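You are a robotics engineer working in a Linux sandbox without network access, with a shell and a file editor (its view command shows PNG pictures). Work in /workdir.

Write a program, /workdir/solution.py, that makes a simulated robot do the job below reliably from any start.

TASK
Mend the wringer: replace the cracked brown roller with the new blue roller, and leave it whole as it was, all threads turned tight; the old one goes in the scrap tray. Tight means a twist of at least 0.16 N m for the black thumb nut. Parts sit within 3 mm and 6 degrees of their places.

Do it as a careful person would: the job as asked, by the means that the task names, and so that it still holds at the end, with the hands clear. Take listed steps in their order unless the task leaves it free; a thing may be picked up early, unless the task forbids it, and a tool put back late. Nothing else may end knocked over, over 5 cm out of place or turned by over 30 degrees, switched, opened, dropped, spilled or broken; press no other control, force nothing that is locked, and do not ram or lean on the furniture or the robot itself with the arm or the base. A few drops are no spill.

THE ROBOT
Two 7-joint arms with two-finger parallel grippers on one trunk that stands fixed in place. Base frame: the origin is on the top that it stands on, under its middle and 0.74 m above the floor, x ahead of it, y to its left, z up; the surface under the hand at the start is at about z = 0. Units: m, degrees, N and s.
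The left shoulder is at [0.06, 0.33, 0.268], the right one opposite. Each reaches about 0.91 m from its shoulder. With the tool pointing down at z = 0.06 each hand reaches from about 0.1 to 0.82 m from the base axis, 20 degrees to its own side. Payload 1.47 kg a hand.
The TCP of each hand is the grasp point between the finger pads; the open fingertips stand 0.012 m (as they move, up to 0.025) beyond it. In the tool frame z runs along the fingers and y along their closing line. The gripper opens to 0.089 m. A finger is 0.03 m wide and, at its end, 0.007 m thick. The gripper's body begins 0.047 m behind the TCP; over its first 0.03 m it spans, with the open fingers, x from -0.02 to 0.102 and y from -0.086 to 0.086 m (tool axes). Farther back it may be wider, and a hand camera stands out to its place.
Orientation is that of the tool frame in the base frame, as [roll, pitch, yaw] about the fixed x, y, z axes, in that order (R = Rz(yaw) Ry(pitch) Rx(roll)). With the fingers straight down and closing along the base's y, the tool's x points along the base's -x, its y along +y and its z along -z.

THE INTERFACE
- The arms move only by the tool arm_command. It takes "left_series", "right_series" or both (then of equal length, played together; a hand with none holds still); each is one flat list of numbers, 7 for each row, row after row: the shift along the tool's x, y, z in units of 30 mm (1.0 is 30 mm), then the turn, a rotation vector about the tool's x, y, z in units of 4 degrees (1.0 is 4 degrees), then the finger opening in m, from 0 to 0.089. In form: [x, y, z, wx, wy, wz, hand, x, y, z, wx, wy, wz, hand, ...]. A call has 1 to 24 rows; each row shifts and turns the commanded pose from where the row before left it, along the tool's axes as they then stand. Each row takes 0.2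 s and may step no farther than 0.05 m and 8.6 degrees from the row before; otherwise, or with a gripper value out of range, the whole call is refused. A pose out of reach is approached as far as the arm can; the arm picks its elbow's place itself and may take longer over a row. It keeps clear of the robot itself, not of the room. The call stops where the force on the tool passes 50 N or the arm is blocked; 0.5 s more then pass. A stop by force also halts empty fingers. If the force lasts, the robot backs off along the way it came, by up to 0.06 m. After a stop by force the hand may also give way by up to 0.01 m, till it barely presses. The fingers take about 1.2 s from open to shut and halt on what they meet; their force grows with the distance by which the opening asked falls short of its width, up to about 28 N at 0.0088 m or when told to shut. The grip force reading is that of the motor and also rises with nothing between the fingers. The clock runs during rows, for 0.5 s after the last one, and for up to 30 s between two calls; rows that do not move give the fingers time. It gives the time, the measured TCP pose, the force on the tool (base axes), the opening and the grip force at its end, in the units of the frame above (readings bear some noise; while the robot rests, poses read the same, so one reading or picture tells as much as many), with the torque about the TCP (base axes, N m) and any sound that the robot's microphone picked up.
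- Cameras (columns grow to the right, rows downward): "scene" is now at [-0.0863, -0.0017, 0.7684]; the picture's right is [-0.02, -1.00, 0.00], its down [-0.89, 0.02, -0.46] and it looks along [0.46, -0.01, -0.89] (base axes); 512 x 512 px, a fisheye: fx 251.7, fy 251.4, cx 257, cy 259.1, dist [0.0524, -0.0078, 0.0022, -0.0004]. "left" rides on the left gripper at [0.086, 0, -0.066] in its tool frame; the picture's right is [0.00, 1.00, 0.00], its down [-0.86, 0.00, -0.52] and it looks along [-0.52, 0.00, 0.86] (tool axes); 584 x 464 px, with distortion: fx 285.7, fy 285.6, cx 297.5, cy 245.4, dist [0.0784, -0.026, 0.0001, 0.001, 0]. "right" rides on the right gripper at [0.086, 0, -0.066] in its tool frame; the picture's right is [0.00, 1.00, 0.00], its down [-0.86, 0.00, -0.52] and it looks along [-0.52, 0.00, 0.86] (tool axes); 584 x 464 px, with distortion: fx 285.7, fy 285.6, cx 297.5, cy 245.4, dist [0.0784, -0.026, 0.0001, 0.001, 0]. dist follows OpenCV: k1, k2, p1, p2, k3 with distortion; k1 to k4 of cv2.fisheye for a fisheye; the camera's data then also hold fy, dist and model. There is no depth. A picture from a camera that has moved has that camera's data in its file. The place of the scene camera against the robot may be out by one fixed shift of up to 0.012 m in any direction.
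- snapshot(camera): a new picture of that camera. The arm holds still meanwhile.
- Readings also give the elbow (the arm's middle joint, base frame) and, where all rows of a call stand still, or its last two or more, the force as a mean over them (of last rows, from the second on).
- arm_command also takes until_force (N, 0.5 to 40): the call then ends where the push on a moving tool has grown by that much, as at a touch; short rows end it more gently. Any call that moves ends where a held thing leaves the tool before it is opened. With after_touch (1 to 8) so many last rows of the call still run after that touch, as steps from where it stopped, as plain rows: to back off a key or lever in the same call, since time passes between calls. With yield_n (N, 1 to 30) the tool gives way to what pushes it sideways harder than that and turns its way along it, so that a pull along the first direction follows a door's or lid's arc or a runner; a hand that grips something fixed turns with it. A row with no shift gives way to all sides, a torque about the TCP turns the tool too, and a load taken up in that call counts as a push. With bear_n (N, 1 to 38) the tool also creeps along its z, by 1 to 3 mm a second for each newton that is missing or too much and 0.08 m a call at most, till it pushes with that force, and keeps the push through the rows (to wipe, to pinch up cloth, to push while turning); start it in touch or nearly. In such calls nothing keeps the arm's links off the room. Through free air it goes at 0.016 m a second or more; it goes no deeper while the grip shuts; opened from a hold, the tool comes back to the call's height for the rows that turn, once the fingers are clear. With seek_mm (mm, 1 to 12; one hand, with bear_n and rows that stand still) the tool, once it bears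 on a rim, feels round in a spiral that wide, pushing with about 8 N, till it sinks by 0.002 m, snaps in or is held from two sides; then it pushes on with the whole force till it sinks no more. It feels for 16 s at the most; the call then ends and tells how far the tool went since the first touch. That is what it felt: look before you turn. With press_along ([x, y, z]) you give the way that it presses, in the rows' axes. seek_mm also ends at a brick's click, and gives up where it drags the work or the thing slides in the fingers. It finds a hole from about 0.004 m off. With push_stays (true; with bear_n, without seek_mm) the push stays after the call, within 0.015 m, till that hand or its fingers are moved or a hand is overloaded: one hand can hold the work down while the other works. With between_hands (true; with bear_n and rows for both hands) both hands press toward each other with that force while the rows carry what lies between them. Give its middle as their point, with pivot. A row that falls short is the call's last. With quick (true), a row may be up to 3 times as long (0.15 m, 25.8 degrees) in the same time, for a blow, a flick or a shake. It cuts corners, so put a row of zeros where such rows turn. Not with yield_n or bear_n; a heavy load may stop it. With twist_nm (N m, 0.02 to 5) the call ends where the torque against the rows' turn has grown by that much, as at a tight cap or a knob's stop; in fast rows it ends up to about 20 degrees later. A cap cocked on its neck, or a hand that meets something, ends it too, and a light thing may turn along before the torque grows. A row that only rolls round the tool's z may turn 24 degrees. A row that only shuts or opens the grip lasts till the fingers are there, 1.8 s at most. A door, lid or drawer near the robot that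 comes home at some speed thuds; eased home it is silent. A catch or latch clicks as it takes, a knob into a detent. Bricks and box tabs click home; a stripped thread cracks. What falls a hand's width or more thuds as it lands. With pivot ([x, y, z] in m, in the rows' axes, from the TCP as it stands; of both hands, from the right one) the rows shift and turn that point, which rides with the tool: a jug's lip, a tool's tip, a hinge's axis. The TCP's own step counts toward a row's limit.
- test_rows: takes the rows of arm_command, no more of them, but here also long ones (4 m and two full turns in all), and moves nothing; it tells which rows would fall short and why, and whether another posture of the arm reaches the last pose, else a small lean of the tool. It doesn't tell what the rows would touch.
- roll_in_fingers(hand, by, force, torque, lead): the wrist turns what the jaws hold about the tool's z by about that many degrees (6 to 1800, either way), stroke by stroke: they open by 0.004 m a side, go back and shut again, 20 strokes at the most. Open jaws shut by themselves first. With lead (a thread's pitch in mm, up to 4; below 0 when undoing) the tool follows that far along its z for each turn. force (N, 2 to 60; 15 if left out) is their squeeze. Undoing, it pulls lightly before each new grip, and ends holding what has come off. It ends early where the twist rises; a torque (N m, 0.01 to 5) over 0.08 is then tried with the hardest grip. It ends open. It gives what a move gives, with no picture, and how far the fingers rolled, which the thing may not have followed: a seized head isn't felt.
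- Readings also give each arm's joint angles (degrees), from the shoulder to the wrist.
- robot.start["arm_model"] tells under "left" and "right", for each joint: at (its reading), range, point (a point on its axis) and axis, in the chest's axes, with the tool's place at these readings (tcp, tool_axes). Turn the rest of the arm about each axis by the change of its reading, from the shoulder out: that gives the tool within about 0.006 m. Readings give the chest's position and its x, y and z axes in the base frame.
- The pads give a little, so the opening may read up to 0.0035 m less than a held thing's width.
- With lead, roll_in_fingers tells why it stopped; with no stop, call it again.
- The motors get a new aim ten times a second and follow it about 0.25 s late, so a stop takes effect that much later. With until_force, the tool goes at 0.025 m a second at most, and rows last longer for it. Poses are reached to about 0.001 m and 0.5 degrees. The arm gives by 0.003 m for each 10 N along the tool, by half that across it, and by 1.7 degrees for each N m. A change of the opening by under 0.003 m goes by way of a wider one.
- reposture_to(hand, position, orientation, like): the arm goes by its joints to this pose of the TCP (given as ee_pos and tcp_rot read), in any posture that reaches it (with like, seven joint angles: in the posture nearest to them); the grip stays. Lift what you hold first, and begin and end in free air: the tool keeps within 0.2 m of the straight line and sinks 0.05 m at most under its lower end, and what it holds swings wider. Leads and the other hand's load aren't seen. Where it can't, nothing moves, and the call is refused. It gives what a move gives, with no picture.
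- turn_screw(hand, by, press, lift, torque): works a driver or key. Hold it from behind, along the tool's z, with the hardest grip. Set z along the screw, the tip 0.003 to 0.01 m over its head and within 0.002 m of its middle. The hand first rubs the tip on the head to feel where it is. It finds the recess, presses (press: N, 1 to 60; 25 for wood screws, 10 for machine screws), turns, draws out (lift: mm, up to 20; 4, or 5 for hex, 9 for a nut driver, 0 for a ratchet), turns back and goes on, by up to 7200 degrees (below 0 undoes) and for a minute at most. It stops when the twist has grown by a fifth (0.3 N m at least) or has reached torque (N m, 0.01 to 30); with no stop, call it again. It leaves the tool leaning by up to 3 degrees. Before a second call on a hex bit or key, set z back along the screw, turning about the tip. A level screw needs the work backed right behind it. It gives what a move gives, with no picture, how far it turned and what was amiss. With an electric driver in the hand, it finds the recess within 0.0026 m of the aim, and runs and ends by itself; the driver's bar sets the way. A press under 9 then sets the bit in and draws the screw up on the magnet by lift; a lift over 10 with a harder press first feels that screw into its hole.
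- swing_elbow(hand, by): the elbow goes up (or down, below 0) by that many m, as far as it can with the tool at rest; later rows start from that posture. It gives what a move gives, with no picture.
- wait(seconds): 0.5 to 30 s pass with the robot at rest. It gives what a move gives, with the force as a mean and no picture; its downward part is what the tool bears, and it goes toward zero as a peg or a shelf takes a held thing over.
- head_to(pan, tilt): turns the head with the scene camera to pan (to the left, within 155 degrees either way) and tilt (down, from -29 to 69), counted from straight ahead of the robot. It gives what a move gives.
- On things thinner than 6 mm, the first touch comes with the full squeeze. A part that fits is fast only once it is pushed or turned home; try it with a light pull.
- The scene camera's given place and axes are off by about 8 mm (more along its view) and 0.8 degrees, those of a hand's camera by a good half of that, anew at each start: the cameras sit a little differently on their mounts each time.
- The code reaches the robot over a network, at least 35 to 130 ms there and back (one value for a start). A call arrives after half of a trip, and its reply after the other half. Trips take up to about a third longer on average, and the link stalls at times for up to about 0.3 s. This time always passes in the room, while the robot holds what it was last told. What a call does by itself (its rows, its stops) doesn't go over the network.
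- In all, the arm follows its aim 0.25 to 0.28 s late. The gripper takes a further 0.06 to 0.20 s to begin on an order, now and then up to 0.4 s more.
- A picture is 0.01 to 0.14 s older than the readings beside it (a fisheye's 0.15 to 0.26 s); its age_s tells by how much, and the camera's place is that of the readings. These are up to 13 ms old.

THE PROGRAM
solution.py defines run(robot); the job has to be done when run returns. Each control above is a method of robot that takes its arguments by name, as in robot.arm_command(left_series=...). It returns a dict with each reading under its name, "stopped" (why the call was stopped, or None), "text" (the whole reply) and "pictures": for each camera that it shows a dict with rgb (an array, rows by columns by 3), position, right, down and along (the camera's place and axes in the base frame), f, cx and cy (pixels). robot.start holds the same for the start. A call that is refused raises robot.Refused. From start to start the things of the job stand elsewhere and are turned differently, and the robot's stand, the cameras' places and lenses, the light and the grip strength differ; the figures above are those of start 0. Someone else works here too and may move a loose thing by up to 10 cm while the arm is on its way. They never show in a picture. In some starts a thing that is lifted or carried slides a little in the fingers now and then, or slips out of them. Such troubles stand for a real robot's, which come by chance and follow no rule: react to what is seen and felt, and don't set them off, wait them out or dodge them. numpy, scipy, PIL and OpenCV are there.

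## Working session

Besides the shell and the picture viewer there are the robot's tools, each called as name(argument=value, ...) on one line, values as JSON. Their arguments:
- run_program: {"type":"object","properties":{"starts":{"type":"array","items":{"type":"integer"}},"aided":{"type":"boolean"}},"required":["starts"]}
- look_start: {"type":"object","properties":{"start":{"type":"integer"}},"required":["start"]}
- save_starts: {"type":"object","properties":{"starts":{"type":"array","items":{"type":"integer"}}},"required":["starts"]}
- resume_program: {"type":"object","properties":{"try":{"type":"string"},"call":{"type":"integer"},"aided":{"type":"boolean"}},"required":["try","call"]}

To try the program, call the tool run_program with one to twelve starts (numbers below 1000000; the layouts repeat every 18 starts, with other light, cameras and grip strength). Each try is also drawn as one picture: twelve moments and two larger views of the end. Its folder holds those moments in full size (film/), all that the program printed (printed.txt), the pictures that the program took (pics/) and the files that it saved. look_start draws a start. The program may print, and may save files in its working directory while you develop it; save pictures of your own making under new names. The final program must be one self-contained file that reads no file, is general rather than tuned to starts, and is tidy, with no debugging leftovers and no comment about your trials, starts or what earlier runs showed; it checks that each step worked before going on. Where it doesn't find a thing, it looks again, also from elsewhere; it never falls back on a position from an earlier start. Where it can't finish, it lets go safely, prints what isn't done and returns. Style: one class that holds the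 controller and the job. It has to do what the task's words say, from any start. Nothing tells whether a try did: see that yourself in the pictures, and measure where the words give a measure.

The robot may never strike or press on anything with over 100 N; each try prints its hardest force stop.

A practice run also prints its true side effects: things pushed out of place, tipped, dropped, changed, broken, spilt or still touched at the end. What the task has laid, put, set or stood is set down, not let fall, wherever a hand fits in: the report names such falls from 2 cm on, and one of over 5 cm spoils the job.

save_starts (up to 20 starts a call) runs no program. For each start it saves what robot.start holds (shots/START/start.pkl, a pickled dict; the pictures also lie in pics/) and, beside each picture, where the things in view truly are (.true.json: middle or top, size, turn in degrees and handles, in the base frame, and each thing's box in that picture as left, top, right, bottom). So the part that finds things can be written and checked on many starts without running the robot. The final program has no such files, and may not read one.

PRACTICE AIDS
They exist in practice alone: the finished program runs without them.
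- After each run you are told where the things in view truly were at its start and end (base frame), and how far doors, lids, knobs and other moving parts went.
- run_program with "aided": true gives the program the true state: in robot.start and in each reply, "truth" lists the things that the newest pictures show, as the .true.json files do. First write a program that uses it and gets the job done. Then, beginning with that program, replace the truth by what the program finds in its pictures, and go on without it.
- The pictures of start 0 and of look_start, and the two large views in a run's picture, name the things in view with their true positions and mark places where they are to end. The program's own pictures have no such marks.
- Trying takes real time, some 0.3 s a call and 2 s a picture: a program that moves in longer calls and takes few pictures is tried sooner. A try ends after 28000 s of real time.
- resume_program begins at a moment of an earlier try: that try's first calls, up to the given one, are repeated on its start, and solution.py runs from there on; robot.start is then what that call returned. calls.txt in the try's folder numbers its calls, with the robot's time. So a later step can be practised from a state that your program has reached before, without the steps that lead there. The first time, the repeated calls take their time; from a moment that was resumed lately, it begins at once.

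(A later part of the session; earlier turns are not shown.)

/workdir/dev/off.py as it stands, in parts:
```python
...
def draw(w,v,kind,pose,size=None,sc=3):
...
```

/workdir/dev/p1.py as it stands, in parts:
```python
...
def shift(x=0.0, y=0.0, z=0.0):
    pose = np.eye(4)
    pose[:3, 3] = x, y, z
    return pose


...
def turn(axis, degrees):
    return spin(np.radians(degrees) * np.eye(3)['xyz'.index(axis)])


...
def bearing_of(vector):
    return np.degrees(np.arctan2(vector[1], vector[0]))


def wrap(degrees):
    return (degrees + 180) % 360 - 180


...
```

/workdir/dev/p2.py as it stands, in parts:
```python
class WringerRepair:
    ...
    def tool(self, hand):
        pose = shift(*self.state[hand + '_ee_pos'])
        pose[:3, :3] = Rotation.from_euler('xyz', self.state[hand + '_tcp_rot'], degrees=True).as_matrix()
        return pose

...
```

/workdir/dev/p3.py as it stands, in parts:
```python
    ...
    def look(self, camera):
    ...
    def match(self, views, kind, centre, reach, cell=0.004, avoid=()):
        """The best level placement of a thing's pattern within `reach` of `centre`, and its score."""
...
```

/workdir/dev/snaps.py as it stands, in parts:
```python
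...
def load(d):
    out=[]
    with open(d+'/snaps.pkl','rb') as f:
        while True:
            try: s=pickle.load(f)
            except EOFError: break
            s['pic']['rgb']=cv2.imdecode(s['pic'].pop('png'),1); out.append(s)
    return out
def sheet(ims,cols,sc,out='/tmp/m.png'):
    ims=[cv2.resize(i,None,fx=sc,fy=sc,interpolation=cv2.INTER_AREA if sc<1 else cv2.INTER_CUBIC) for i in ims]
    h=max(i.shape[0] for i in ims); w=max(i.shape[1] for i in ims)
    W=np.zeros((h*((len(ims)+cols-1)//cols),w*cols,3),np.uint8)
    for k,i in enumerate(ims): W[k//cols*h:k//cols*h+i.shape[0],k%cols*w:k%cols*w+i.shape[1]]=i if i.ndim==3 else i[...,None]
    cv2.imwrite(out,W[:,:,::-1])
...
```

View /workdir/start0/pics/000_scene.png

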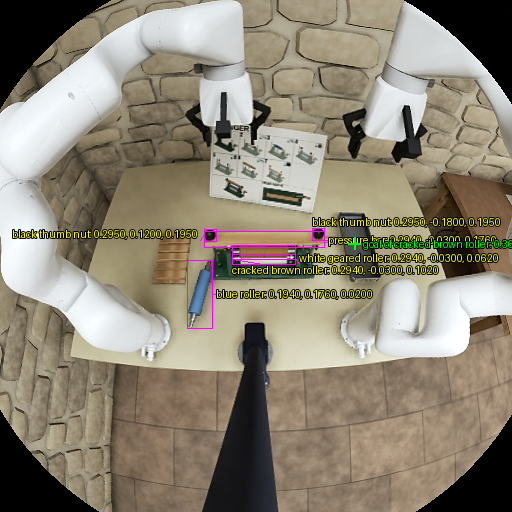

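```bash
cd /workdir; ls runs/008_start3; grep -n -E "TRUTH|down|grip0.000|tight" runs/008_start3/log.txt | cut -c1-190 | sed -n 1,95p
```

```text
barpark_post.pkl
barpark_post.png
barpark_pre.pkl
barpark_pre.png
beargrip0.pkl
beargrip0.png
beargrip1.pkl
beargrip1.png
bearpark0_post.pkl
bearpark0_post.png
bearpark0_pre.pkl
bearpark0_pre.png
bearpark1_post.pkl
bearpark1_post.png
bearpark1_pre.pkl
bearpark1_pre.png
bearup0.pkl
bearup0.png
bearup1.pkl
bearup1.png
calls.txt
film
film.png
log.txt
newgrip.pkl
newgrip.png
nutpark0_post.pkl
nutpark0_post.png
nutpark0_pre.pkl
nutpark0_pre.png
nutpark1_post.pkl
nutpark1_post.png
nutpark1_pre.pkl
nutpark1_pre.png
oldgrip.pkl
oldgrip.png
oldup.pkl
oldup.png
pics
printed.txt
slota.pkl
slota.png
slotb.pkl
slotb.png
solution.py
tray_post.pkl
tray_post.png
tray_pre.pkl
tray_pre.png
38:TRUTH nut [0.295, 0.121, 0.251] 148.0 0 in tool [ 0.4  0.  18.7]
40:TRUTH nut [0.315, 0.43, 0.251] 61.0 0 in tool [ 0.5  0.3 18.7]
43:down 97.8 [0.3155, 0.4287, 0.0274] [179.9, 0.0, 21.4] F [0.0, -0.4, 1.3] T [-0.01, -0.01, 0.01] w 0.0309 27.8 [-20, -10, -2, 169, 0, 21, 0] stopped in row 6 (left hand): the force on the 
44:TRUTH nut [0.316, 0.429, 0.009] 61.0 0 in tool [ 0.6 -0.1 18.4]
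46:TRUTH nut [0.316, 0.429, 0.009] 61.0 0 in tool [ 0.5 -0.  18.4]
81:TRUTH nut [0.295, -0.181, 0.251] 138.0 0 in tool [-0.8 -0.4 18.5]
83:TRUTH nut [0.394, 0.43, 0.251] 77.0 0 in tool [-0.8 -0.5 18.7]
89:down 200.1 [0.396, 0.431, 0.0274] [-180.0, -0.1, 16.4] F [0.5, -0.2, 0.5] T [0.02, 0.02, 0.01] w 0.0299 24.4 [-15, 3, -2, 154, 0, 23, 0] stopped in row 6 (left hand): the force on the too
90:TRUTH nut [0.396, 0.431, 0.009] 77.0 0 in tool [-0.   0.  18.4]
92:TRUTH nut [0.395, 0.431, 0.009] 77.0 0 in tool [ 0.2 -0.1 18.3]
102:grip0.000 214.6 [0.2947, -0.0295, 0.1915] [-179.9, -0.3, -90.1] F [-0.1, 0.07, 0.17] T [-0.05, 0.01, -0.02] w 0.0342 27.9 [54, -5, 2, 129, 0, 56, -34]  
105:TRUTH bar [0.296, -0.031, 0.234] -90.0 1 in tool [ 0.7  0.4 15.7]
107:TRUTH bar [0.434, -0.031, 0.234] -90.0 1 in tool [ 0.8  0.3 15.8]
113:down 227.2 [0.4346, -0.0294, 0.0262] [180.0, -0.1, -89.9] F [-1.3, -0.1, -1.7] T [-0.02, 0.02, -0.01] w 0.0342 28.2 [44, 27, 0, 117, 0, 36, -46] stopped in row 6 (left hand): the force o
114:TRUTH bar [0.434, -0.03, 0.01] -90.0 0 in tool [ 0.6  0.6 16.2]
116:TRUTH bar [0.434, -0.029, 0.01] -90.0 0 in tool [ 0.4  0.3 16.5]
126:grip0.000 242.5 [0.3063, 0.0748, 0.1415] [179.7, -31.6, 179.8] F [0.15, 0.5, 0.14] T [0.03, 0.01, 0.03] w 0.0241 27.8 [33, 5, 2, 126, 18, 76, -154]  
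129:TRUTH bearing [0.294, 0.076, 0.258] -90.0 2 in tool [ 3.3 -0.3 16.2]
131:TRUTH bearing [0.345, 0.508, 0.257] 0.0 3 in tool [ 3.4 -0.2 17.8]
136:down 255.0 [0.3464, 0.5193, 0.0339] [179.6, -32.1, -90.2] F [-0.1, 0.0, 0.8] T [-0.03, -0.04, 0.01] w 0.0241 28.0 [-41, 15, -4, 134, 27, 58, -156] stopped in row 6 (left hand): the force
137:TRUTH bearing [0.346, 0.507, 0.021] 0.0 3 in tool [ 3.6  0.2 17.5]
139:TRUTH bearing [0.346, 0.508, 0.021] 0.0 0 in tool [ 2.7  0.1 16.9]
146:grip0.000 268.1 [0.3064, -0.1352, 0.1421] [179.8, -32.2, -179.9] F [-0.03, -0.18, -0.19] T [-0.02, 0.01, 0.01] w 0.0239 27.4 [50, 31, 2, 90, 24, 81, -137]  
149:TRUTH bearing [0.293, -0.135, 0.254] -90.0 4 in tool [ 3.4 -0.1 17.6]
151:TRUTH bearing [0.425, 0.508, 0.256] 0.0 4 in tool [ 3.2  0.2 18.5]
155:down 279.8 [0.4255, 0.5198, 0.035] [179.9, -32.1, -89.7] F [-0.1, -0.3, 0.5] T [0.0, 0.04, -0.05] w 0.0239 27.9 [-39, 23, 0, 122, 29, 60, -149] stopped in row 6 (left hand): the force on
156:TRUTH bearing [0.426, 0.507, 0.021] 0.0 3 in tool [ 3.4 -0.5 18.7]
158:TRUTH bearing [0.426, 0.509, 0.021] 0.0 0 in tool [ 1.7 -0.5 17.5]
173:grip0.000 308.0 [0.2947, -0.0306, 0.1176] [-180.0, 0.0, 89.9] F [-0.42, -0.13, 0.31] T [-0.04, 0.01, 0.01] w 0.0397 27.8 [50, -7, 2, 145, 0, 42, -38]  
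176:TRUTH cracked [0.294, -0.031, 0.254] -90.0 6 in tool [ 0.1 -0.2 16. ]
178:TRUTH cracked [0.366, -0.381, 0.25] -180.0 5 in tool [ 1.2  0.1 19.6]
184:down 321.4 [0.365, -0.3796, 0.0436] [179.7, -0.4, 0.3] F [-0.9, 0.5, -3.6] T [-0.03, -0.02, 0.0] w 0.0397 27.7 [-8, -8, -1, 162, -1, 25, -9] stopped in row 5 (right hand): the force on t
185:TRUTH cracked [0.366, -0.38, 0.024] -180.0 5 in tool [ 0.9  0.3 19.6]
187:TRUTH cracked [0.366, -0.38, 0.024] -180.0 6 in tool [ 1.   0.3 19.4]
198:grip0.000 339.8 [0.2486, 0.1949, 0.0368] [-180.0, -0.1, -5.0] F [-0.95, 1.21, 2.85] T [0.01, 0.01, 0.15] w 0.04 27.2 [34, -22, 2, 177, 2, 26, 30]  
200:TRUTH blue [0.291, 0.192, 0.191] 176.0 65 in tool [44.  -0.9 80.2]
202:TRUTH blue [0.304, -0.029, 0.173] -141.0 100 in tool [-0.5 -4.4 97.8]
```

```bash
cd /workdir; for s in 0 13 18 31 36 49 54; do echo == $s; tail -2 runs/008_start$s/printed.txt | cut -c1-200; done; grep -n -E "TRUTH|down|grip0.000|tight" runs/008_start13/log.txt | cut -c1-170 | sed -n 36,110p; sed -n 190,204p runs/008_start3/log.txt | cut -c1-250
```

```text
== 0
                          ^^^^^^^^^^^^^^^^^^^^^^^^^^^^^^^^^^^^^^^^^^^
RuntimeError: nutstopped (left hand): the held thing left the tool; the commanded pose is now the measured one
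== 13
== 18
                          ^^^^^^^^^^^^^^^^^^^^^^^^^^^^^^^^^^^^^^^^^^^
RuntimeError: nutstopped (left hand): the held thing left the tool; the commanded pose is now the measured one
== 31
== 36
                     ^^^^^^^^^^^^^^^^^^^^^^^^^^^^^^^^^^^^^
RuntimeError: stopped in row 3 (left hand): the force on the tool passed its limit at 53 N (the readings are from after the stop); the commanded pose is now the measured one
== 49
                          ^^^^^^^^^^^^^^^^^^^^^^^^^^^^^^^^^^^^^^^^^^^
RuntimeError: nutstopped (left hand): the held thing left the tool; the commanded pose is now the measured one
== 54
234:TRUTH blue [0.145, 0.049, 0.251] 73.0 0 in tool [-0.5 -0.3 16.6]
236:TRUTH blue [0.295, 0.02, 0.254] 90.0 1 in tool [-0.3 -0.5 16.2]
242:down 366.1 [0.2953, 0.0204, 0.1184] [179.9, 0.0, -90.1] F [-0.9, 1.4, -3.1] T [-0.07, 0.01, -0.08] w 0.0394 27.6 [51, -6, 2, 143, 0, 43, -38] stopped in row 13 (left 
243:TRUTH blue [0.295, 0.021, 0.102] 90.0 0 in tool [-0.6  0.3 16.4]
245:TRUTH blue [0.294, 0.021, 0.102] 90.0 4 in tool [-0.6  2.4 16.4]
255:grip0.000 380.5 [0.3438, 0.5706, 0.0344] [179.9, -32.0, -90.0] F [-0.06, 0.1, 0.12] T [0.03, -0.03, 0.02] w 0.0241 27.8 [-42, 20, -9, 126, 26, 62, -159]  
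257:TRUTH bearing [0.343, 0.56, 0.258] 0.0 0 in tool [ 2.6 -0.4 17.2]
259:TRUTH bearing [0.295, 0.125, 0.257] -90.0 0 in tool [ 2.2  0.2 16.6]
263:down 390.2 [0.3059, 0.1255, 0.1435] [179.9, -31.9, -180.0] F [0.6, 1.2, -0.1] T [0.05, 0.0, -0.02] w 0.0241 28.2 [28, 0, 1, 131, 15, 77, -158] stopped in row 12 (left
264:TRUTH bearing [0.295, 0.125, 0.13] -90.0 0 in tool [ 2.1 -0.5 17.2]
266:TRUTH bearing [0.295, 0.126, 0.13] -90.0 0 in tool [ 2.1  0.5 17.2]
276:grip0.000 405.7 [0.4251, 0.5707, 0.0342] [-179.8, -32.3, -90.2] F [0.03, -0.03, 0.11] T [-0.01, -0.01, 0.02] w 0.024 28.0 [-43, 28, -1, 114, 26, 64, -151]  
278:TRUTH bearing [0.427, 0.557, 0.256] 0.0 0 in tool [ 2.7  0.2 17.4]
280:TRUTH bearing [0.295, -0.085, 0.257] -90.0 0 in tool [ 2.5  0.6 17. ]
283:down 414.3 [0.3069, -0.0862, 0.1603] [179.8, -32.1, -179.7] F [1.0, 0.5, 0.0] T [0.03, 0.01, -0.01] w 0.024 28.1 [46, 23, 2, 100, 23, 81, -140] stopped in row 7 (left
284:TRUTH bearing [0.296, -0.086, 0.147] -90.0 0 in tool [ 2.2  0.2 17.1]
286:TRUTH bearing [0.296, -0.085, 0.129] -90.0 1 in tool [-7.2  1.  32.3]
296:grip0.000 428.1 [0.4344, 0.0203, 0.025] [180.0, -0.1, -90.0] F [-0.29, -0.17, 0.41] T [0.06, -0.02, 0.01] w 0.0338 27.9 [43, 22, -3, 125, 2, 32, -52]  
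298:TRUTH bar [0.434, 0.02, 0.23] -90.0 0 in tool [-0.1 -0.2 15.5]
300:TRUTH bar [0.294, 0.02, 0.235] -90.0 0 in tool [ 0.1  0.6 14.8]
302:down 435.2 [0.2957, 0.0194, 0.1909] [-179.6, -0.2, -90.0] F [-0.7, 0.8, 0.4] T [-0.03, 0.02, 0.04] w 0.0338 28.3 [51, -13, 2, 137, 0, 56, -37] stopped in row 13 (left
303:TRUTH bar [0.296, 0.019, 0.176] -90.0 0 in tool [ 0.3 -0.2 14.9]
305:TRUTH bar [0.295, 0.019, 0.176] -90.0 1 in tool [ 0.4  1.8 14.7]
317:TRUTH nut [0.315, 0.478, 0.252] 66.0 0 in tool [ 0.   0.2 20.2]
319:TRUTH nut [0.296, 0.17, 0.25] 151.0 1 in tool [ 0.9  0.3 19.6]
325:down 460.3 [0.2963, 0.1696, 0.2302] [179.8, -0.1, 116.1] F [0.5, 0.1, 1.0] T [0.0, 0.0, -0.01] w 0.0303 25.4 [32, -38, 2, 149, 1, 68, 149] stopped in row 4 (left hand
326:TRUTH nut [0.296, 0.17, 0.21] 152.0 0 in tool [ 0.5 -0.2 20.2]
328:TRUTH nut [0.296, 0.17, 0.208] -149.0 0 in tool [ 0.6 -0.1 20.4]
332:TRUTH nut [0.295, 0.17, 0.202] -85.0 0 in tool [-0.3 -0.1 25.8]
338:TRUTH nut [0.295, 0.17, 0.201] -26.0 0 in tool [-0.8  0.1 25.6]
341:TRUTH nut [0.295, 0.17, 0.2] 33.0 0 in tool [-0.6  0.2 26. ]
345:TRUTH nut [0.295, 0.17, 0.199] 92.0 0 in tool [-0.2 -0.  26.9]
351:TRUTH nut [0.295, 0.17, 0.198] 153.0 0 in tool [-0.2  0.1 28. ]
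355:TRUTH nut [0.295, 0.17, 0.197] -148.0 0 in tool [-0.4  0.1 27. ]
361:TRUTH nut [0.295, 0.17, 0.196] -88.0 0 in tool [ 0.  -0.1 26.2]
367:TRUTH nut [0.295, 0.17, 0.195] -134.0 0 in tool [-0.  -0.1 27. ]
368:tight 556.1 [0.2954, 0.1702, 0.222] [-179.7, 0.2, 64.8] F [0.0, 0.21, -0.03] T [0.0, 0.02, 0.02] w 0.0439 0.0 [43, -38, -8, 150, -5, 67, 104] the twist at the wrist r
374:TRUTH nut [0.295, 0.17, 0.195] -139.0 0 in tool [-0.3 -0.1 27. ]
386:TRUTH nut [0.395, 0.477, 0.248] 79.0 0 in tool [-0.7  0.3 19.9]
388:TRUTH nut [0.296, -0.13, 0.25] 142.0 1 in tool [ 0.  -0.1 19.9]
391:down 578.2 [0.2952, -0.1299, 0.2227] [-179.7, 0.2, 86.9] F [-0.3, -0.6, 1.1] T [0.04, 0.13, -0.03] w 0.0304 26.4 [57, 9, 6, 107, -1, 64, 150] stopped in row 6 (left h
392:TRUTH nut [0.295, -0.13, 0.203] 142.0 0 in tool [-0.  -0.1 19.7]
394:TRUTH nut [0.295, -0.13, 0.202] -157.0 0 in tool [-0.3  0.1 19.6]
400:TRUTH nut [0.295, -0.13, 0.201] -99.0 0 in tool [ 0.6  0.1 20.6]
402:TRUTH nut [0.295, -0.13, 0.2] -39.0 0 in tool [ 0.9  0.  19.6]
405:TRUTH nut [0.295, -0.13, 0.199] 21.0 0 in tool [-0.   0.2 19.4]
411:TRUTH nut [0.295, -0.13, 0.198] 80.0 0 in tool [-0.6  0.  19.3]
413:TRUTH nut [0.295, -0.13, 0.197] 140.0 0 in tool [-0.6  0.1 19.2]
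419:TRUTH nut [0.295, -0.13, 0.196] -160.0 0 in tool [ 0.4  0.1 19.1]
425:TRUTH nut [0.295, -0.13, 0.195] 151.0 0 in tool [ 0.5 -0.1 20.4]
426:tight 660.3 [0.2947, -0.1302, 0.2152] [179.7, 0.0, 32.9] F [-0.01, -0.11, 0.12] T [-0.02, -0.01, 0.02] w 0.044 0.1 [48, 10, 16, 108, -3, 63, 98] the twist at the wris
432:TRUTH nut [0.295, -0.13, 0.195] 144.0 0 in tool [ 0.4 -0.1 20.2]
435:TRUTH [(' roller', [0.295, 0.02, 0.062], -90.0, 5), (' roller', [0.294, 0.02, 0.102], 90.0, 4), ('ure bar', [0.295, 0.019, 0.176], -90.0, 1), ('bearing', [0.295, -0.0
rep 327.6 [0.1994, -0.6201, 0.3504] [-179.9, 0.2, -64.9] F [-0.2, 0.2, 0.2] T [0.03, -0.01, 0.0] w 0.0554 0.0 [-66, -30, 1, 125, 1, 86, 0]  
rep 330.2 [0.2476, 0.1949, 0.2694] [-179.6, -0.1, -35.7] F [-0.3, 0.1, 0.5] T [0.0, 0.0, 0.01] w 0.0887 0.0 [36, -51, 0, 150, 0, 81, 0]  
{'name': 'blue roller', 'centre': [0.248, 0.195, 0.02], 'size': [0.236, 0.04, 0.04], 'yaw': 175.0, 'tilt': 0, 'foot_top_z': [0.0, 0.04]}
move 331.7 [0.248, 0.195, 0.2706] [-179.9, 0.1, -35.6] F [0.3, -0.2, 0.1] T [0.0, 0.02, -0.03] w 0.056 0.1 [36, -51, 0, 150, 0, 81, 0]  
rep 333.2 [0.2482, 0.1952, 0.2693] [-179.9, 0.1, -4.9] F [0.3, -0.1, 0.0] T [0.0, 0.01, 0.01] w 0.056 0.0 [35, -51, 0, 150, 0, 81, 31]  
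move 334.8 [0.2488, 0.1947, 0.0775] [-179.8, 0.3, -5.0] F [0.5, -0.1, -0.2] T [0.02, -0.03, 0.03] w 0.056 0.1 [34, -34, 2, 174, 1, 40, 30]  
move 337.0 [0.2484, 0.1951, 0.0344] [179.9, -0.4, -5.0] F [-0.2, -0.2, 0.2] T [0.02, 0.02, 0.02] w 0.056 0.1 [34, -22, 2, 177, 1, 24, 30]  
fine 337.9 [0.2483, 0.1948, 0.0363] [179.7, 0.0, -5.1] F [0.4, 0.3, -0.5] T [-0.01, 0.07, -0.01] w 0.056 0.0 [35, -22, 1, 177, 2, 25, 29]  
grip0.000 339.8 [0.2486, 0.1949, 0.0368] [-180.0, -0.1, -5.0] F [-0.95, 1.21, 2.85] T [0.01, 0.01, 0.15] w 0.04 27.2 [34, -22, 2, 177, 2, 26, 30]  
move 342.5 [0.2474, 0.1953, 0.2714] [179.8, 0.2, -5.1] F [-0.3, -0.6, -4.4] T [0.0, 0.19, -0.02] w 0.0395 27.6 [35, -51, 0, 150, 0, 82, 30]  
TRUTH blue [0.291, 0.192, 0.191] 176.0 65 in tool [44.  -0.9 80.2]
rep 344.7 [0.2974, -0.0308, 0.2707] [-178.7, 0.8, -90.4] F [3.1, 1.7, -3.4] T [0.42, -0.69, -0.04] w 0.031 28.1 [55, -9, 3, 119, -1, 69, -33]  
TRUTH blue [0.304, -0.029, 0.173] -141.0 100 in tool [-0.5 -4.4 97.8]
STOP 346.0 [0.3023, -0.035, 0.2228] [-176.4, -1.0, -90.4] F [3.2, 0.5, -3.3] T [-0.02, -0.52, -0.03] w 0.0334 27.2 [54, -8, 3, 127, -2, 58, -32] stopped in row 3 (left hand): the force on the tool passed its limit a 
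```

```bash
cd /workdir; ls runs/008_start13 runs/008_start49| tr '\n' ' '; cat dev/mont.py; cat dev/snaps.py
```

```text
runs/008_start13: bar_post.pkl bar_post.png bar_pre.pkl bar_pre.png barpark_post.pkl barpark_post.png barpark_pre.pkl barpark_pre.png bear0_post.pkl bear0_post.png bear0_pre.pkl bear0_pre.png bear1_post.pkl bear1_post.png bear1_pre.pkl bear1_pre.png beargrip0.pkl beargrip0.png beargrip1.pkl beargrip1.png bearpark0_post.pkl bearpark0_post.png bearpark0_pre.pkl bearpark0_pre.png bearpark1_post.pkl bearpark1_post.png bearpark1_pre.pkl bearpark1_pre.png bearup0.pkl bearup0.png bearup1.pkl bearup1.png calls.txt film film.png log.txt new_post.pkl new_post.png new_pre.pkl new_pre.png newgrip.pkl newgrip.png nuton_pre.pkl nuton_pre.png nutpark0_post.pkl nutpark0_post.png nutpark0_pre.pkl nutpark0_pre.png nutpark1_post.pkl nutpark1_post.png nutpark1_pre.pkl nutpark1_pre.png oldgrip.pkl oldgrip.png oldup.pkl oldup.png pics printed.txt slota.pkl slota.png slotb.pkl slotb.png solution.py tray_post.pkl tray_post.png tray_pre.pkl tray_pre.png  runs/008_start49: bar_post.pkl bar_post.png bar_pre.pkl bar_pre.png barpark_post.pkl barpark_post.png barpark_pre.pkl barpark_pre.png bear0_post.pkl bear0_post.png bear0_pre.pkl bear0_pre.png bear1_post.pkl bear1_post.png bear1_pre.pkl bear1_pre.png beargrip0.pkl beargrip0.png beargrip1.pkl beargrip1.png bearpark0_post.pkl bearpark0_post.png bearpark0_pre.pkl bearpark0_pre.png bearpark1_post.pkl bearpark1_post.png bearpark1_pre.pkl bearpark1_pre.png bearup0.pkl bearup0.png bearup1.pkl bearup1.png calls.txt film film.png log.txt new_post.pkl new_post.png new_pre.pkl new_pre.png newgrip.pkl newgrip.png nutpark0_post.pkl nutpark0_post.png nutpark0_pre.pkl nutpark0_pre.png nutpark1_post.pkl nutpark1_post.png nutpark1_pre.pkl nutpark1_pre.png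 oldgrip.pkl oldgrip.png oldup.pkl oldup.png pics printed.txt slota.pkl slota.png slotb.pkl slotb.png solution.py tray_post.pkl tray_post.png tray_pre.pkl tray_pre.png import sys
from PIL import Image
# mont.py out cols scale files...
out,cols,sc=sys.argv[1],int(sys.argv[2]),float(sys.argv[3]); fs=sys.argv[4:]
ims=[]
for f in fs:
    crop=None
    if '@' in f: f,c=f.split('@'); crop=tuple(map(int,c.split(',')))
    im=Image.open(f).convert('RGB')
    if crop: im=im.crop(crop)
    ims.append(im.resize((int(im.width*sc),int(im.height*sc)),Image.BICUBIC))
w=max(i.width for i in ims);h=max(i.height for i in ims)
W=Image.new('RGB',(w*cols,h*((len(ims)+cols-1)//cols)))
for k,i in enumerate(ims): W.paste(i,((k%cols)*w,(k//cols)*h))
W.save(out)
import pickle, cv2, numpy as np, glob, sys
def load(d):
    out=[]
    with open(d+'/snaps.pkl','rb') as f:
        while True:
            try: s=pickle.load(f)
            except EOFError: break
            s['pic']['rgb']=cv2.imdecode(s['pic'].pop('png'),1); out.append(s)
    return out
def sheet(ims,cols,sc,out='/tmp/m.png'):
    ims=[cv2.resize(i,None,fx=sc,fy=sc,interpolation=cv2.INTER_AREA if sc<1 else cv2.INTER_CUBIC) for i in ims]
    h=max(i.shape[0] for i in ims); w=max(i.shape[1] for i in ims)
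    W=np.zeros((h*((len(ims)+cols-1)//cols),w*cols,3),np.uint8)
    for k,i in enumerate(ims): W[k//cols*h:k//cols*h+i.shape[0],k%cols*w:k%cols*w+i.shape[1]]=i if i.ndim==3 else i[...,None]
    cv2.imwrite(out,W[:,:,::-1])
if __name__=='__main__':
    S=load(sys.argv[1]); idx=[int(a) for a in sys.argv[4:]] or range(1,len(S)+1)
    ims=[]
    for i in idx:
        im=S[i-1]['pic']['rgb'].copy(); cv2.putText(im,'%d %s'%(i,'<'.join(S[i-1]['who'][1:3])),(5,22),0,0.7,(255,0,0),2); ims.append(im)
    sheet(ims,int(sys.argv[2]),float(sys.argv[3]))
```

```bash
cd /workdir; d=runs/008_start13; python3 dev/mont.py /tmp/m.png 3 0.8 $d/beargrip0.png $d/bearup0.png $d/bearpark0_post.png $d/slota.png $d/new_pre.png $d/new_post.png $d/bear0_pre.png $d/bar_pre.png $d/nuton_pre.png
```

```text
(no output)
```

View /tmp/m.png

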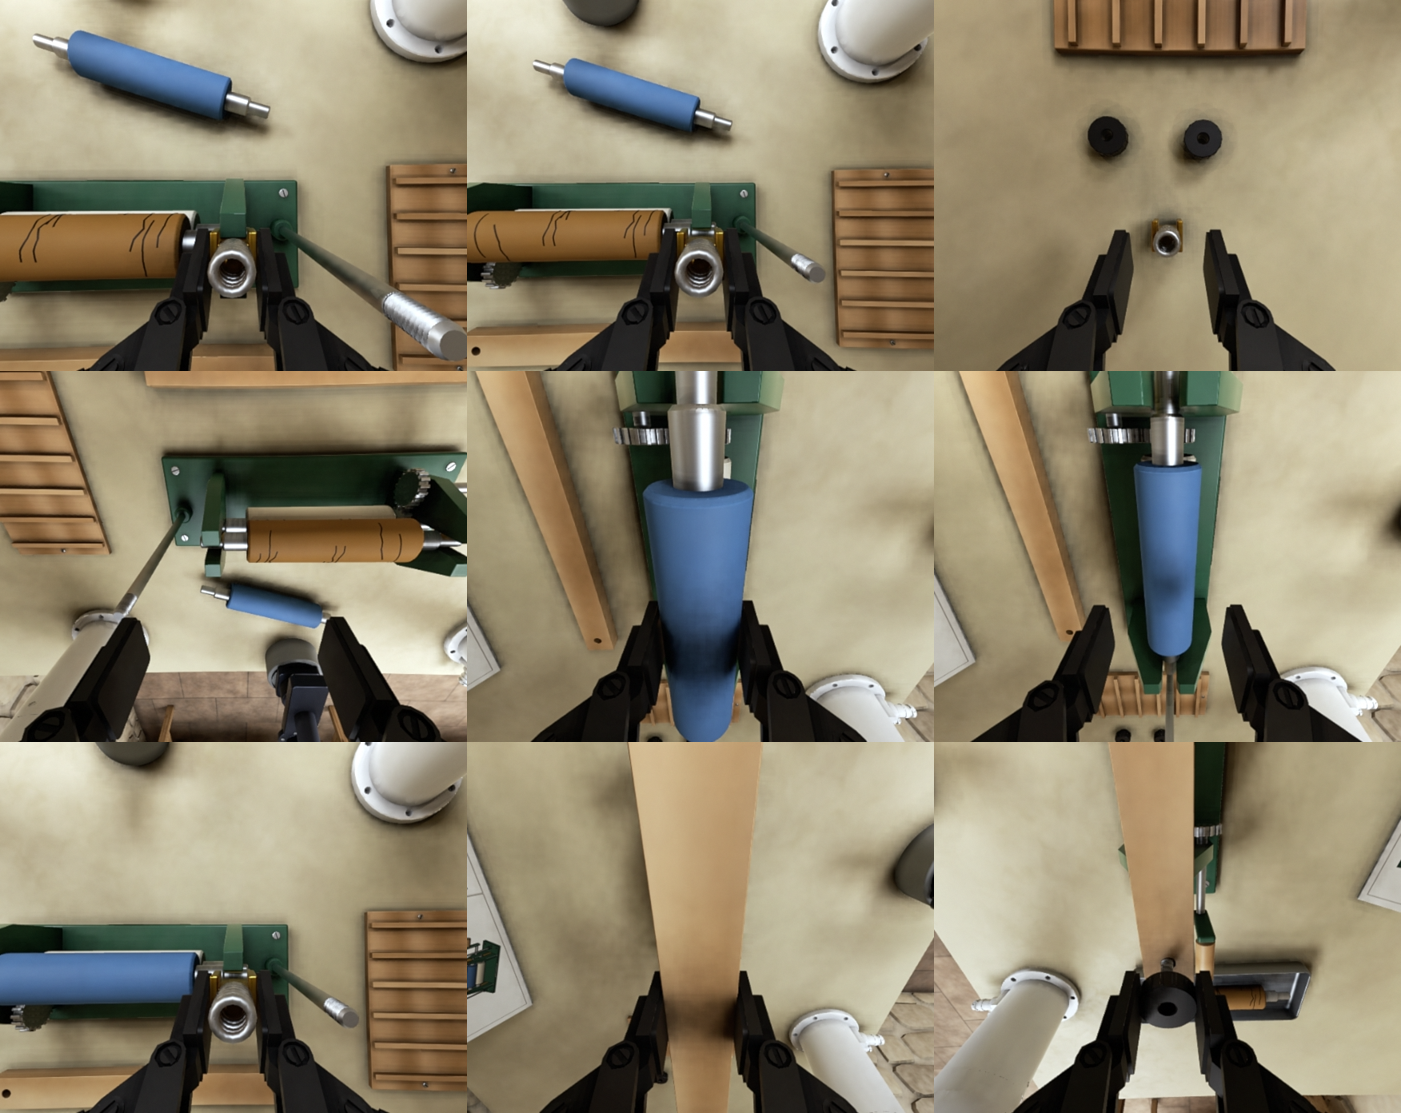

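```bash
cd /workdir; d=runs/008_start3; ls $d/film $d/pics | tr '\n' ' ' | cut -c1-1500; tail -22 $d/calls.txt | cut -c1-200; cat $d/printed.txt | tail -5 | cut -c1-300
```

```text
runs/008_start3/film: 00_0s.png 01_17s.png 02_46s.png 03_65s.png 04_82s.png 05_106s.png 06_132s.png 07_174s.png 08_207s.png 09_245s.png 10_305s.png 11_346s.png  runs/008_start3/pics: 000_left.json 000_left.png 000_right.json 000_right.png 000_scene.json 000_scene.png 054_left.json 054_left.png 057_left.json 057_left.png 060_left.json 060_left.png 062_left.json 062_left.png 065_left.json 065_left.png 067_left.json 067_left.png 112_left.json 112_left.png 114_left.json 114_left.png 121_left.json 121_left.png 123_left.json 123_left.png 125_left.json 125_left.png 127_left.json 127_left.png 140_left.json 140_left.png 143_left.json 143_left.png 149_left.json 149_left.png 151_left.json 151_left.png 153_left.json 153_left.png 155_left.json 155_left.png 166_left.json 166_left.png 169_left.json 169_left.png 171_left.json 171_left.png 173_left.json 173_left.png 178_left.json 178_left.png 180_left.json 180_left.png 182_left.json 182_left.png 184_left.json 184_left.png 192_left.json 192_left.png 194_left.json 194_left.png 196_left.json 196_left.png 199_left.json 199_left.png 203_left.json 203_left.png 205_left.json 205_left.png 207_left.json 207_left.png 209_left.json 209_left.png 214_left.json 214_left.png 218_left.json 218_left.png 228_right.json 228_right.png 230_right.json 230_right.png 232_right.json 232_right.png 234_right.json 234_right.png 240_right.json 240_right.png 243_right.json 243_right.png 245_right.json 245_right.png 247_right.json 247_right.png 251_left.json 251_left.png 2
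207 321.4 s arm_command
208 321.5 s snapshot
209 322.7 s arm_command
210 322.8 s snapshot
211 323.8 s arm_command
212 323.9 s snapshot
213 325.6 s arm_command
214 327.6 s reposture_to
215 330.2 s reposture_to
216 330.3 s snapshot
217 331.7 s arm_command
218 333.2 s reposture_to
219 334.8 s arm_command
220 337.0 s arm_command
221 337.9 s arm_command
222 339.8 s arm_command
223 339.9 s snapshot
224 342.5 s arm_command
225 342.6 s snapshot
226 344.7 s reposture_to
227 344.8 s snapshot
228 346.0 s arm_command
    ~~~~~^^^^^^^^^^^^^^^^^^^^^^^^^^^^^^^^^^^^^^^^^^^^^^^^
  File "solution.py", line 108, in cmd
    s.st(h, 'STOP'); raise RuntimeError(s.last['stopped'])
                     ^^^^^^^^^^^^^^^^^^^^^^^^^^^^^^^^^^^^^
RuntimeError: stopped in row 3 (left hand): the force on the tool passed its limit at 50 N (the readings are from after the stop); the commanded pose is now the measured one
```

```bash
cd /workdir; d=runs/008_start3; ls $d/pics/*.png | tail -5; python3 dev/mont.py /tmp/m.png 2 1 $(ls $d/pics/*_left.png | tail -4)
```

```text
runs/008_start3/pics/247_right.png
runs/008_start3/pics/251_left.png
runs/008_start3/pics/259_left.png
runs/008_start3/pics/261_left.png
runs/008_start3/pics/263_left.png
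```

View /tmp/m.png

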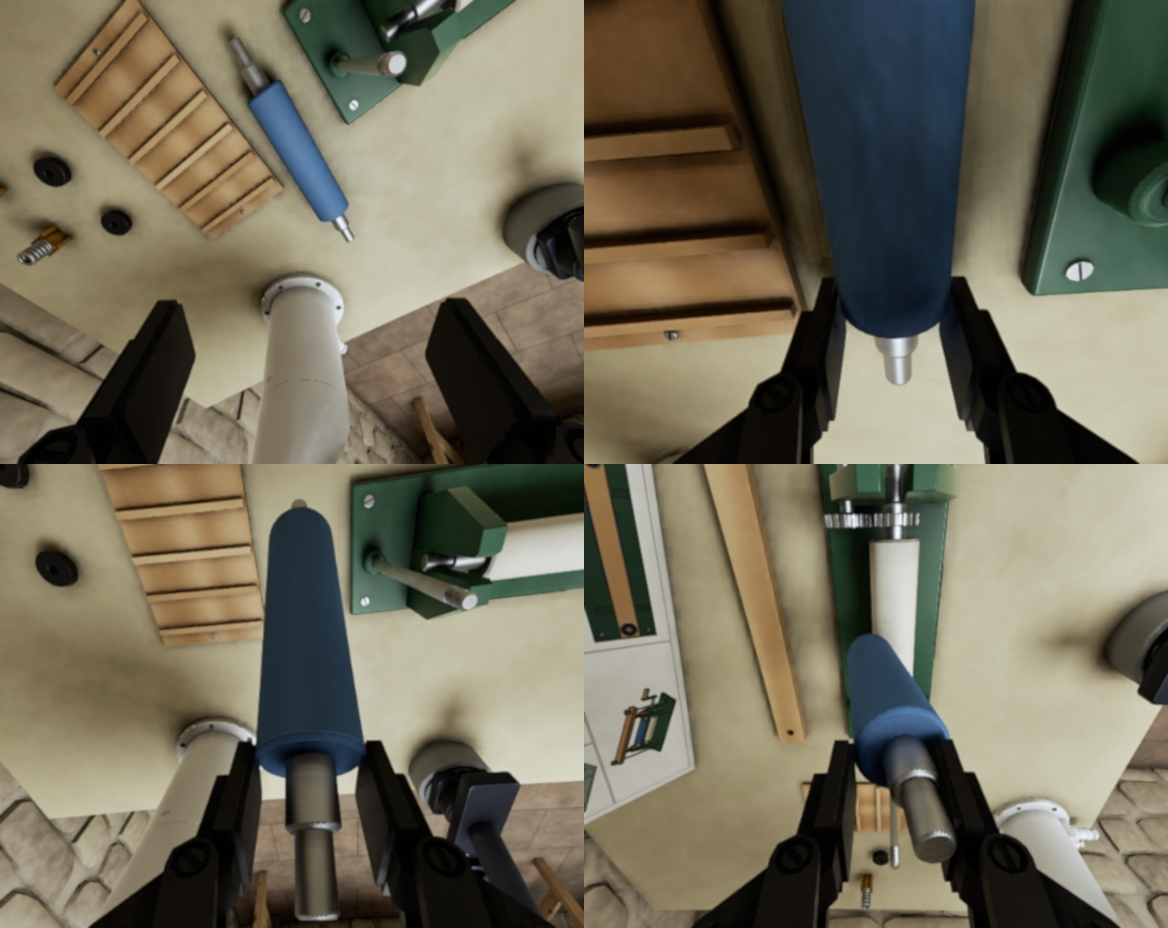

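```bash
cd /workdir; python3 - <<'E'
import pickle
d=pickle.load(open('runs/008_start13/bearpark1_post.pkl','rb'))
print(type(d), d.keys() if isinstance(d,dict) else [type(x) for x in d])
x=d if isinstance(d,dict) else None
for k,v in (x or {}).items():
    if k=='truth':
        for t in v: print(t)
    elif isinstance(v,dict): print(k, list(v.keys())[:14])
E
sed -n 1,60p dev/base.py | grep -n -A8 "def snap"; d=runs/008_start13;  python3 dev/mont.py /tmp/m.png 3 3 $d/bearpark0_post.png@215,230,365,370 $d/bearpark1_post.png@215,230,365,370 $d/bear0_post.png@215,230,365,370 $d/beargrip0.png@215,250,365,390 $d/slota.png@170,150,320,290 runs/008_start3/pics/251_left.png@0,190,150,330
```

```text
<class 'tuple'> [<class 'dict'>, <class 'list'>, <class 'dict'>]
45:    def snap(s, cam, name=None):
46-        r = s.r.snapshot(camera=cam)
47-        pic = r['pictures'][cam]
48-        if name:
49-            pickle.dump((pic, r.get('truth'), {k: v for k, v in s.last.items() if k not in ('pictures',)}), open(name + '.pkl', 'wb'))
50-            cv2.imwrite(name + '.png', pic['rgb'][:, :, ::-1])
51-        return pic
52-    def campose(s, c, target, right):
53-        c = np.array(c, float); a = np.array(target) - c; a /= np.linalg.norm(a)
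```

View /tmp/m.png

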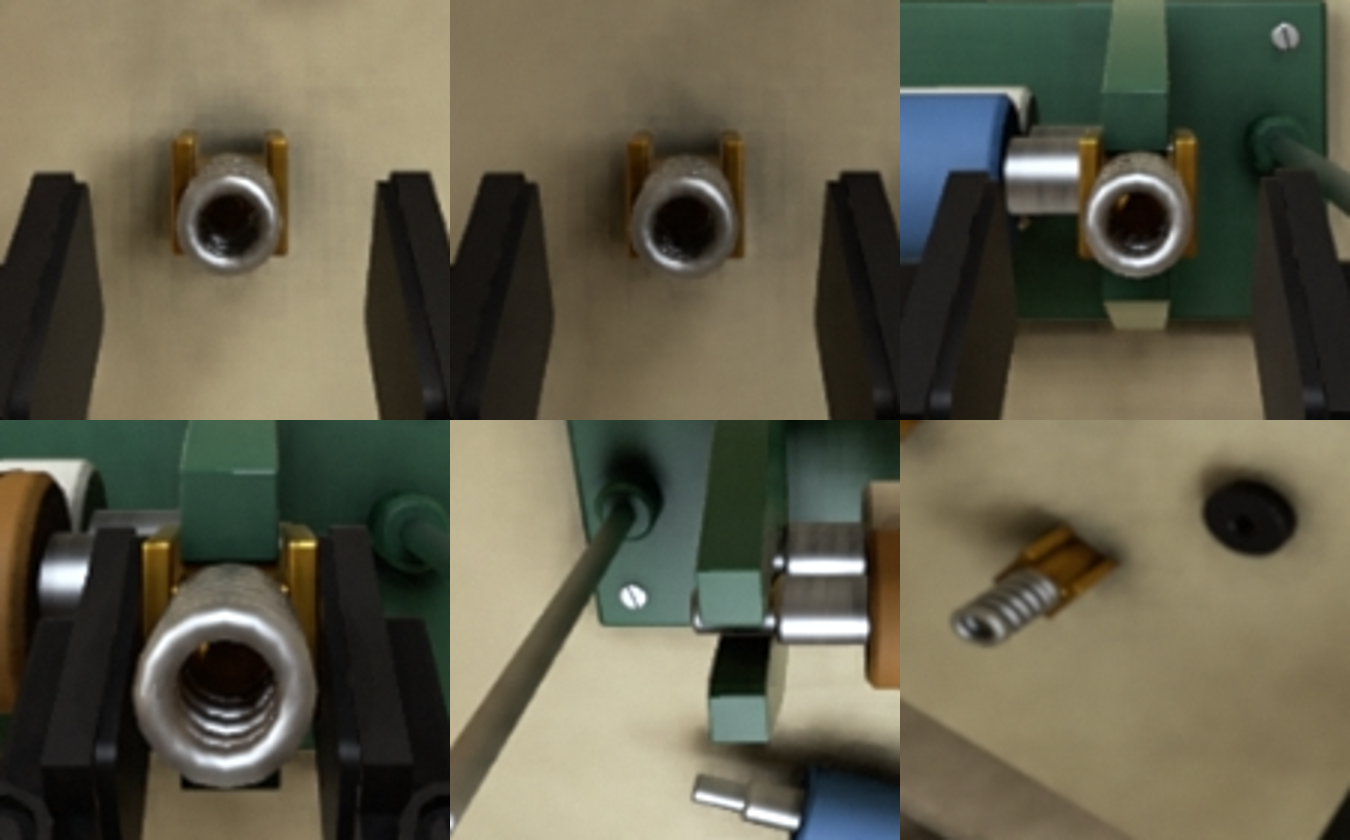

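```bash
cd /workdir; cat > dev/t4.py <<'E'
exec(open('/workdir/dev/off.py').read())
class F2:
    class Refused(Exception): pass
def old(d,name):
    pic,truth,state=pickle.load(open('%s/%s.pkl'%(d,name),'rb'))
    r=F2(); r.start=pickle.load(open('/workdir/runs/009_start19/start.pkl','rb'))
    r.snapshot=lambda camera: dict(pictures={camera:pic})
    w=WringerRepair(r); w.state=state; w.calibrated.add('left'); v=w.look('left'); v['truth']=truth
    return w,v
E
python3 - <<'E'
exec(open('/workdir/dev/t4.py').read())
w,v=old('runs/008_start13','bearpark1_post')
for t in v['truth']: print(t)
w,v=old('runs/008_start13','slota')
for t in v['truth']: print(t)
E
```

```text
{'name': 'white geared roller', 'centre': [0.294, 0.02, 0.062], 'size': [0.236, 0.04, 0.04], 'yaw': -90.0, 'tilt': 6, 'foot_top_z': [0.04, 0.084]}
{'name': 'blue roller', 'centre': [0.144, 0.046, 0.02], 'size': [0.236, 0.04, 0.04], 'yaw': 73.0, 'tilt': 0, 'foot_top_z': [0.0, 0.04]}
{'name': 'pressure bar', 'centre': [0.434, 0.021, 0.01], 'size': [0.336, 0.034, 0.02], 'yaw': -90.0, 'tilt': 0, 'foot_top_z': [0.0, 0.02]}
{'name': 'bronze bearing', 'centre': [0.345, 0.56, 0.021], 'size': [0.024, 0.024, 0.042], 'yaw': 0.0, 'tilt': 0, 'foot_top_z': [0.0, 0.042]}
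{'name': 'pressure spring', 'centre': [0.344, 0.559, 0.043], 'size': [0.018, 0.018, 0.03], 'yaw': 0.0, 'tilt': 0, 'foot_top_z': [0.028, 0.058]}
{'name': 'bronze bearing', 'centre': [0.425, 0.559, 0.021], 'size': [0.024, 0.024, 0.042], 'yaw': 0.0, 'tilt': 0, 'foot_top_z': [0.0, 0.042]}
{'name': 'pressure spring', 'centre': [0.425, 0.559, 0.043], 'size': [0.018, 0.018, 0.03], 'yaw': 0.0, 'tilt': 0, 'foot_top_z': [0.028, 0.058]}
{'name': 'black thumb nut', 'centre': [0.316, 0.481, 0.009], 'size': [0.031, 0.031, 0.017], 'yaw': 67.0, 'tilt': 0, 'foot_top_z': [0.0, 0.017]}
{'name': 'black thumb nut', 'centre': [0.394, 0.478, 0.009], 'size': [0.031, 0.031, 0.017], 'yaw': 79.0, 'tilt': 0, 'foot_top_z': [0.0, 0.017]}
{'name': 'cracked brown roller', 'centre': [0.294, 0.02, 0.102], 'size': [0.236, 0.04, 0.04], 'yaw': -90.0, 'tilt': 5, 'foot_top_z': [0.08, 0.124]}
{'name': 'wringer scrap', 'top': [0.365, -0.33, 0.004], 'size': [0.104, 0.274], 'yaw': -90.0}
{'name': 'white geared roller', 'centre': [0.294, 0.02, 0.062], 'size': [0.236, 0.04, 0.04], 'yaw': -90.0, 'tilt': 6, 'foot_top_z': [0.04, 0.084]}
{'name': 'blue roller', 'centre': [0.144, 0.046, 0.02], 'size': [0.236, 0.04, 0.04], 'yaw': 73.0, 'tilt': 0, 'foot_top_z': [0.0, 0.04]}
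{'name': 'pressure bar', 'centre': [0.434, 0.021, 0.01], 'size': [0.336, 0.034, 0.02], 'yaw': -90.0, 'tilt': 0, 'foot_top_z': [0.0, 0.02]}
{'name': 'black thumb nut', 'centre': [0.316, 0.481, 0.009], 'size': [0.031, 0.031, 0.017], 'yaw': 67.0, 'tilt': 0, 'foot_top_z': [0.0, 0.017]}
{'name': 'black thumb nut', 'centre': [0.394, 0.478, 0.009], 'size': [0.031, 0.031, 0.017], 'yaw': 79.0, 'tilt': 0, 'foot_top_z': [0.0, 0.017]}
{'name': 'cracked brown roller', 'centre': [0.294, 0.02, 0.102], 'size': [0.236, 0.04, 0.04], 'yaw': -90.0, 'tilt': 5, 'foot_top_z': [0.08, 0.124]}
{'name': 'wringer scrap', 'top': [0.365, -0.33, 0.004], 'size': [0.104, 0.274], 'yaw': -90.0}
{'name': 'leaflet', 'centre': [0.669, 0.025, 0.133], 'size': [0.42, 0.193, 0.265], 'yaw': -97.0, 'tilt': 0, 'foot_top_z': [0.0, 0.265]}
```

```bash
cd /workdir; python3 - <<'E'
exec(open('/workdir/dev/t4.py').read())
ims=[]
for s in (3,13,31,36,49,54):
    d='runs/008_start%d'%s
    for nm,kind,tn,sl in (('bearpark1_post','bearing','bronze bearing',(.01,.01,0,0,0,15)),('nutpark1_post','nut','black thumb nut',(.01,.01,0,0,0,0)),('barpark_post','bar','pressure bar',(.01,.01,0,0,0,5)),('beargrip0','bearing','bronze bearing',(.005,.005,0,0,0,0))):
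        w,v=old(d,nm); T=w.tool('left')
        t=min([t for t in v['truth'] if t['name']==tn],key=lambda t:np.linalg.norm(np.array(t['centre'])-T[:3,3]))
        c=np.array(t['centre'])
        if nm!='beargrip0':
            m,sc=w.match([v],kind,c+[.02,-.02,0],0.06,cell=0.002 if kind!='bar' else 0.004)
            if kind=='bearing': m=m@turn('z',t['yaw']+8)
        else: m,sc=shift(c[0]+.002,c[1],.108)@turn('z',t['yaw']),0
        p,su=w.fit([v],kind,m,sl)
        print(s,nm,'match',np.round((m[:2,3]-c[:2])*1000),round(sc,2),'fit',np.round((p[:2,3]-c[:2])*1000,1),round(wrap(2*(bearing_of(p[:3,0])-t['yaw']))/2,1),round(su,2))
        if kind=='bearing': ims.append(draw(w,v,kind,p,size=90,sc=3))
sheet(ims,4,1)
E
```

```text
3 bearpark1_post match [-8. -6.] 0.19 fit [-6.  -1.9] 4.8 0.92
3 nutpark1_post match [ 4. -4.] 0.99 fit [ 4.9 -3. ] -77.0 0.9
3 barpark_post match [-4.  4.] 0.82 fit [-4.3 -5.3] 0.4 0.73
3 beargrip0 match [2. 0.] 0 fit [-2.9  3.8] 0.0 0.72
13 bearpark1_post match [  0. -12.] 0.14 fit [  0. -12.] 8.0 0.0
13 nutpark1_post match [-2.  2.] 0.99 fit [-0.9  2.5] -79.0 0.86
13 barpark_post match [4. 4.] 0.82 fit [ 3.7 -4.6] 0.1 0.94
13 beargrip0 match [2. 0.] 0 fit [ 7.1 -2.6] 0.0 0.82
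31 bearpark1_post match [4. 0.] 0.2 fit [7.3 3.8] -3.3 1.0
31 nutpark1_post match [-6.  6.] 0.97 fit [-4.3  6.1] -77.0 0.9
31 barpark_post match [ 8. 20.] 0.88 fit [6.9 7.5] -0.4 0.82
31 beargrip0 match [2. 0.] 0 fit [ 2.3 -7.2] 0.0 0.93
36 bearpark1_post match [-6.  0.] 0.22 fit [-4.5  4.2] 3.0 0.93
36 nutpark1_post match [-2. -4.] 0.96 fit [-0.9 -3.6] -69.0 0.95
36 barpark_post match [-4. 20.] 0.88 fit [-3.8  7.9] -0.3 0.74
36 beargrip0 match [2. 0.] 0 fit [4.6 3.4] 0.0 0.84
49 bearpark1_post match [ -2. -18.] 0.11 fit [ -2.2 -15.8] 7.0 0.01
49 nutpark1_post match [2. 0.] 0.99 fit [2.8 0.4] -77.0 0.83
49 barpark_post match [ 0. -4.] 0.72 fit [  1.6 -11.3] -0.2 0.87
49 beargrip0 match [2. 0.] 0 fit [ 0.  -1.9] 0.0 0.93
54 bearpark1_post match [-2. -2.] 0.19 fit [0.4 1.4] 0.2 0.93
54 nutpark1_post match [ 0. -2.] 0.96 fit [ 1.5 -0.7] -70.0 0.93
54 barpark_post match [ 0. 12.] 0.86 fit [-0.1  2.4] -0.3 0.94
54 beargrip0 match [2. 0.] 0 fit [5.2 0.2] 0.0 0.5
```

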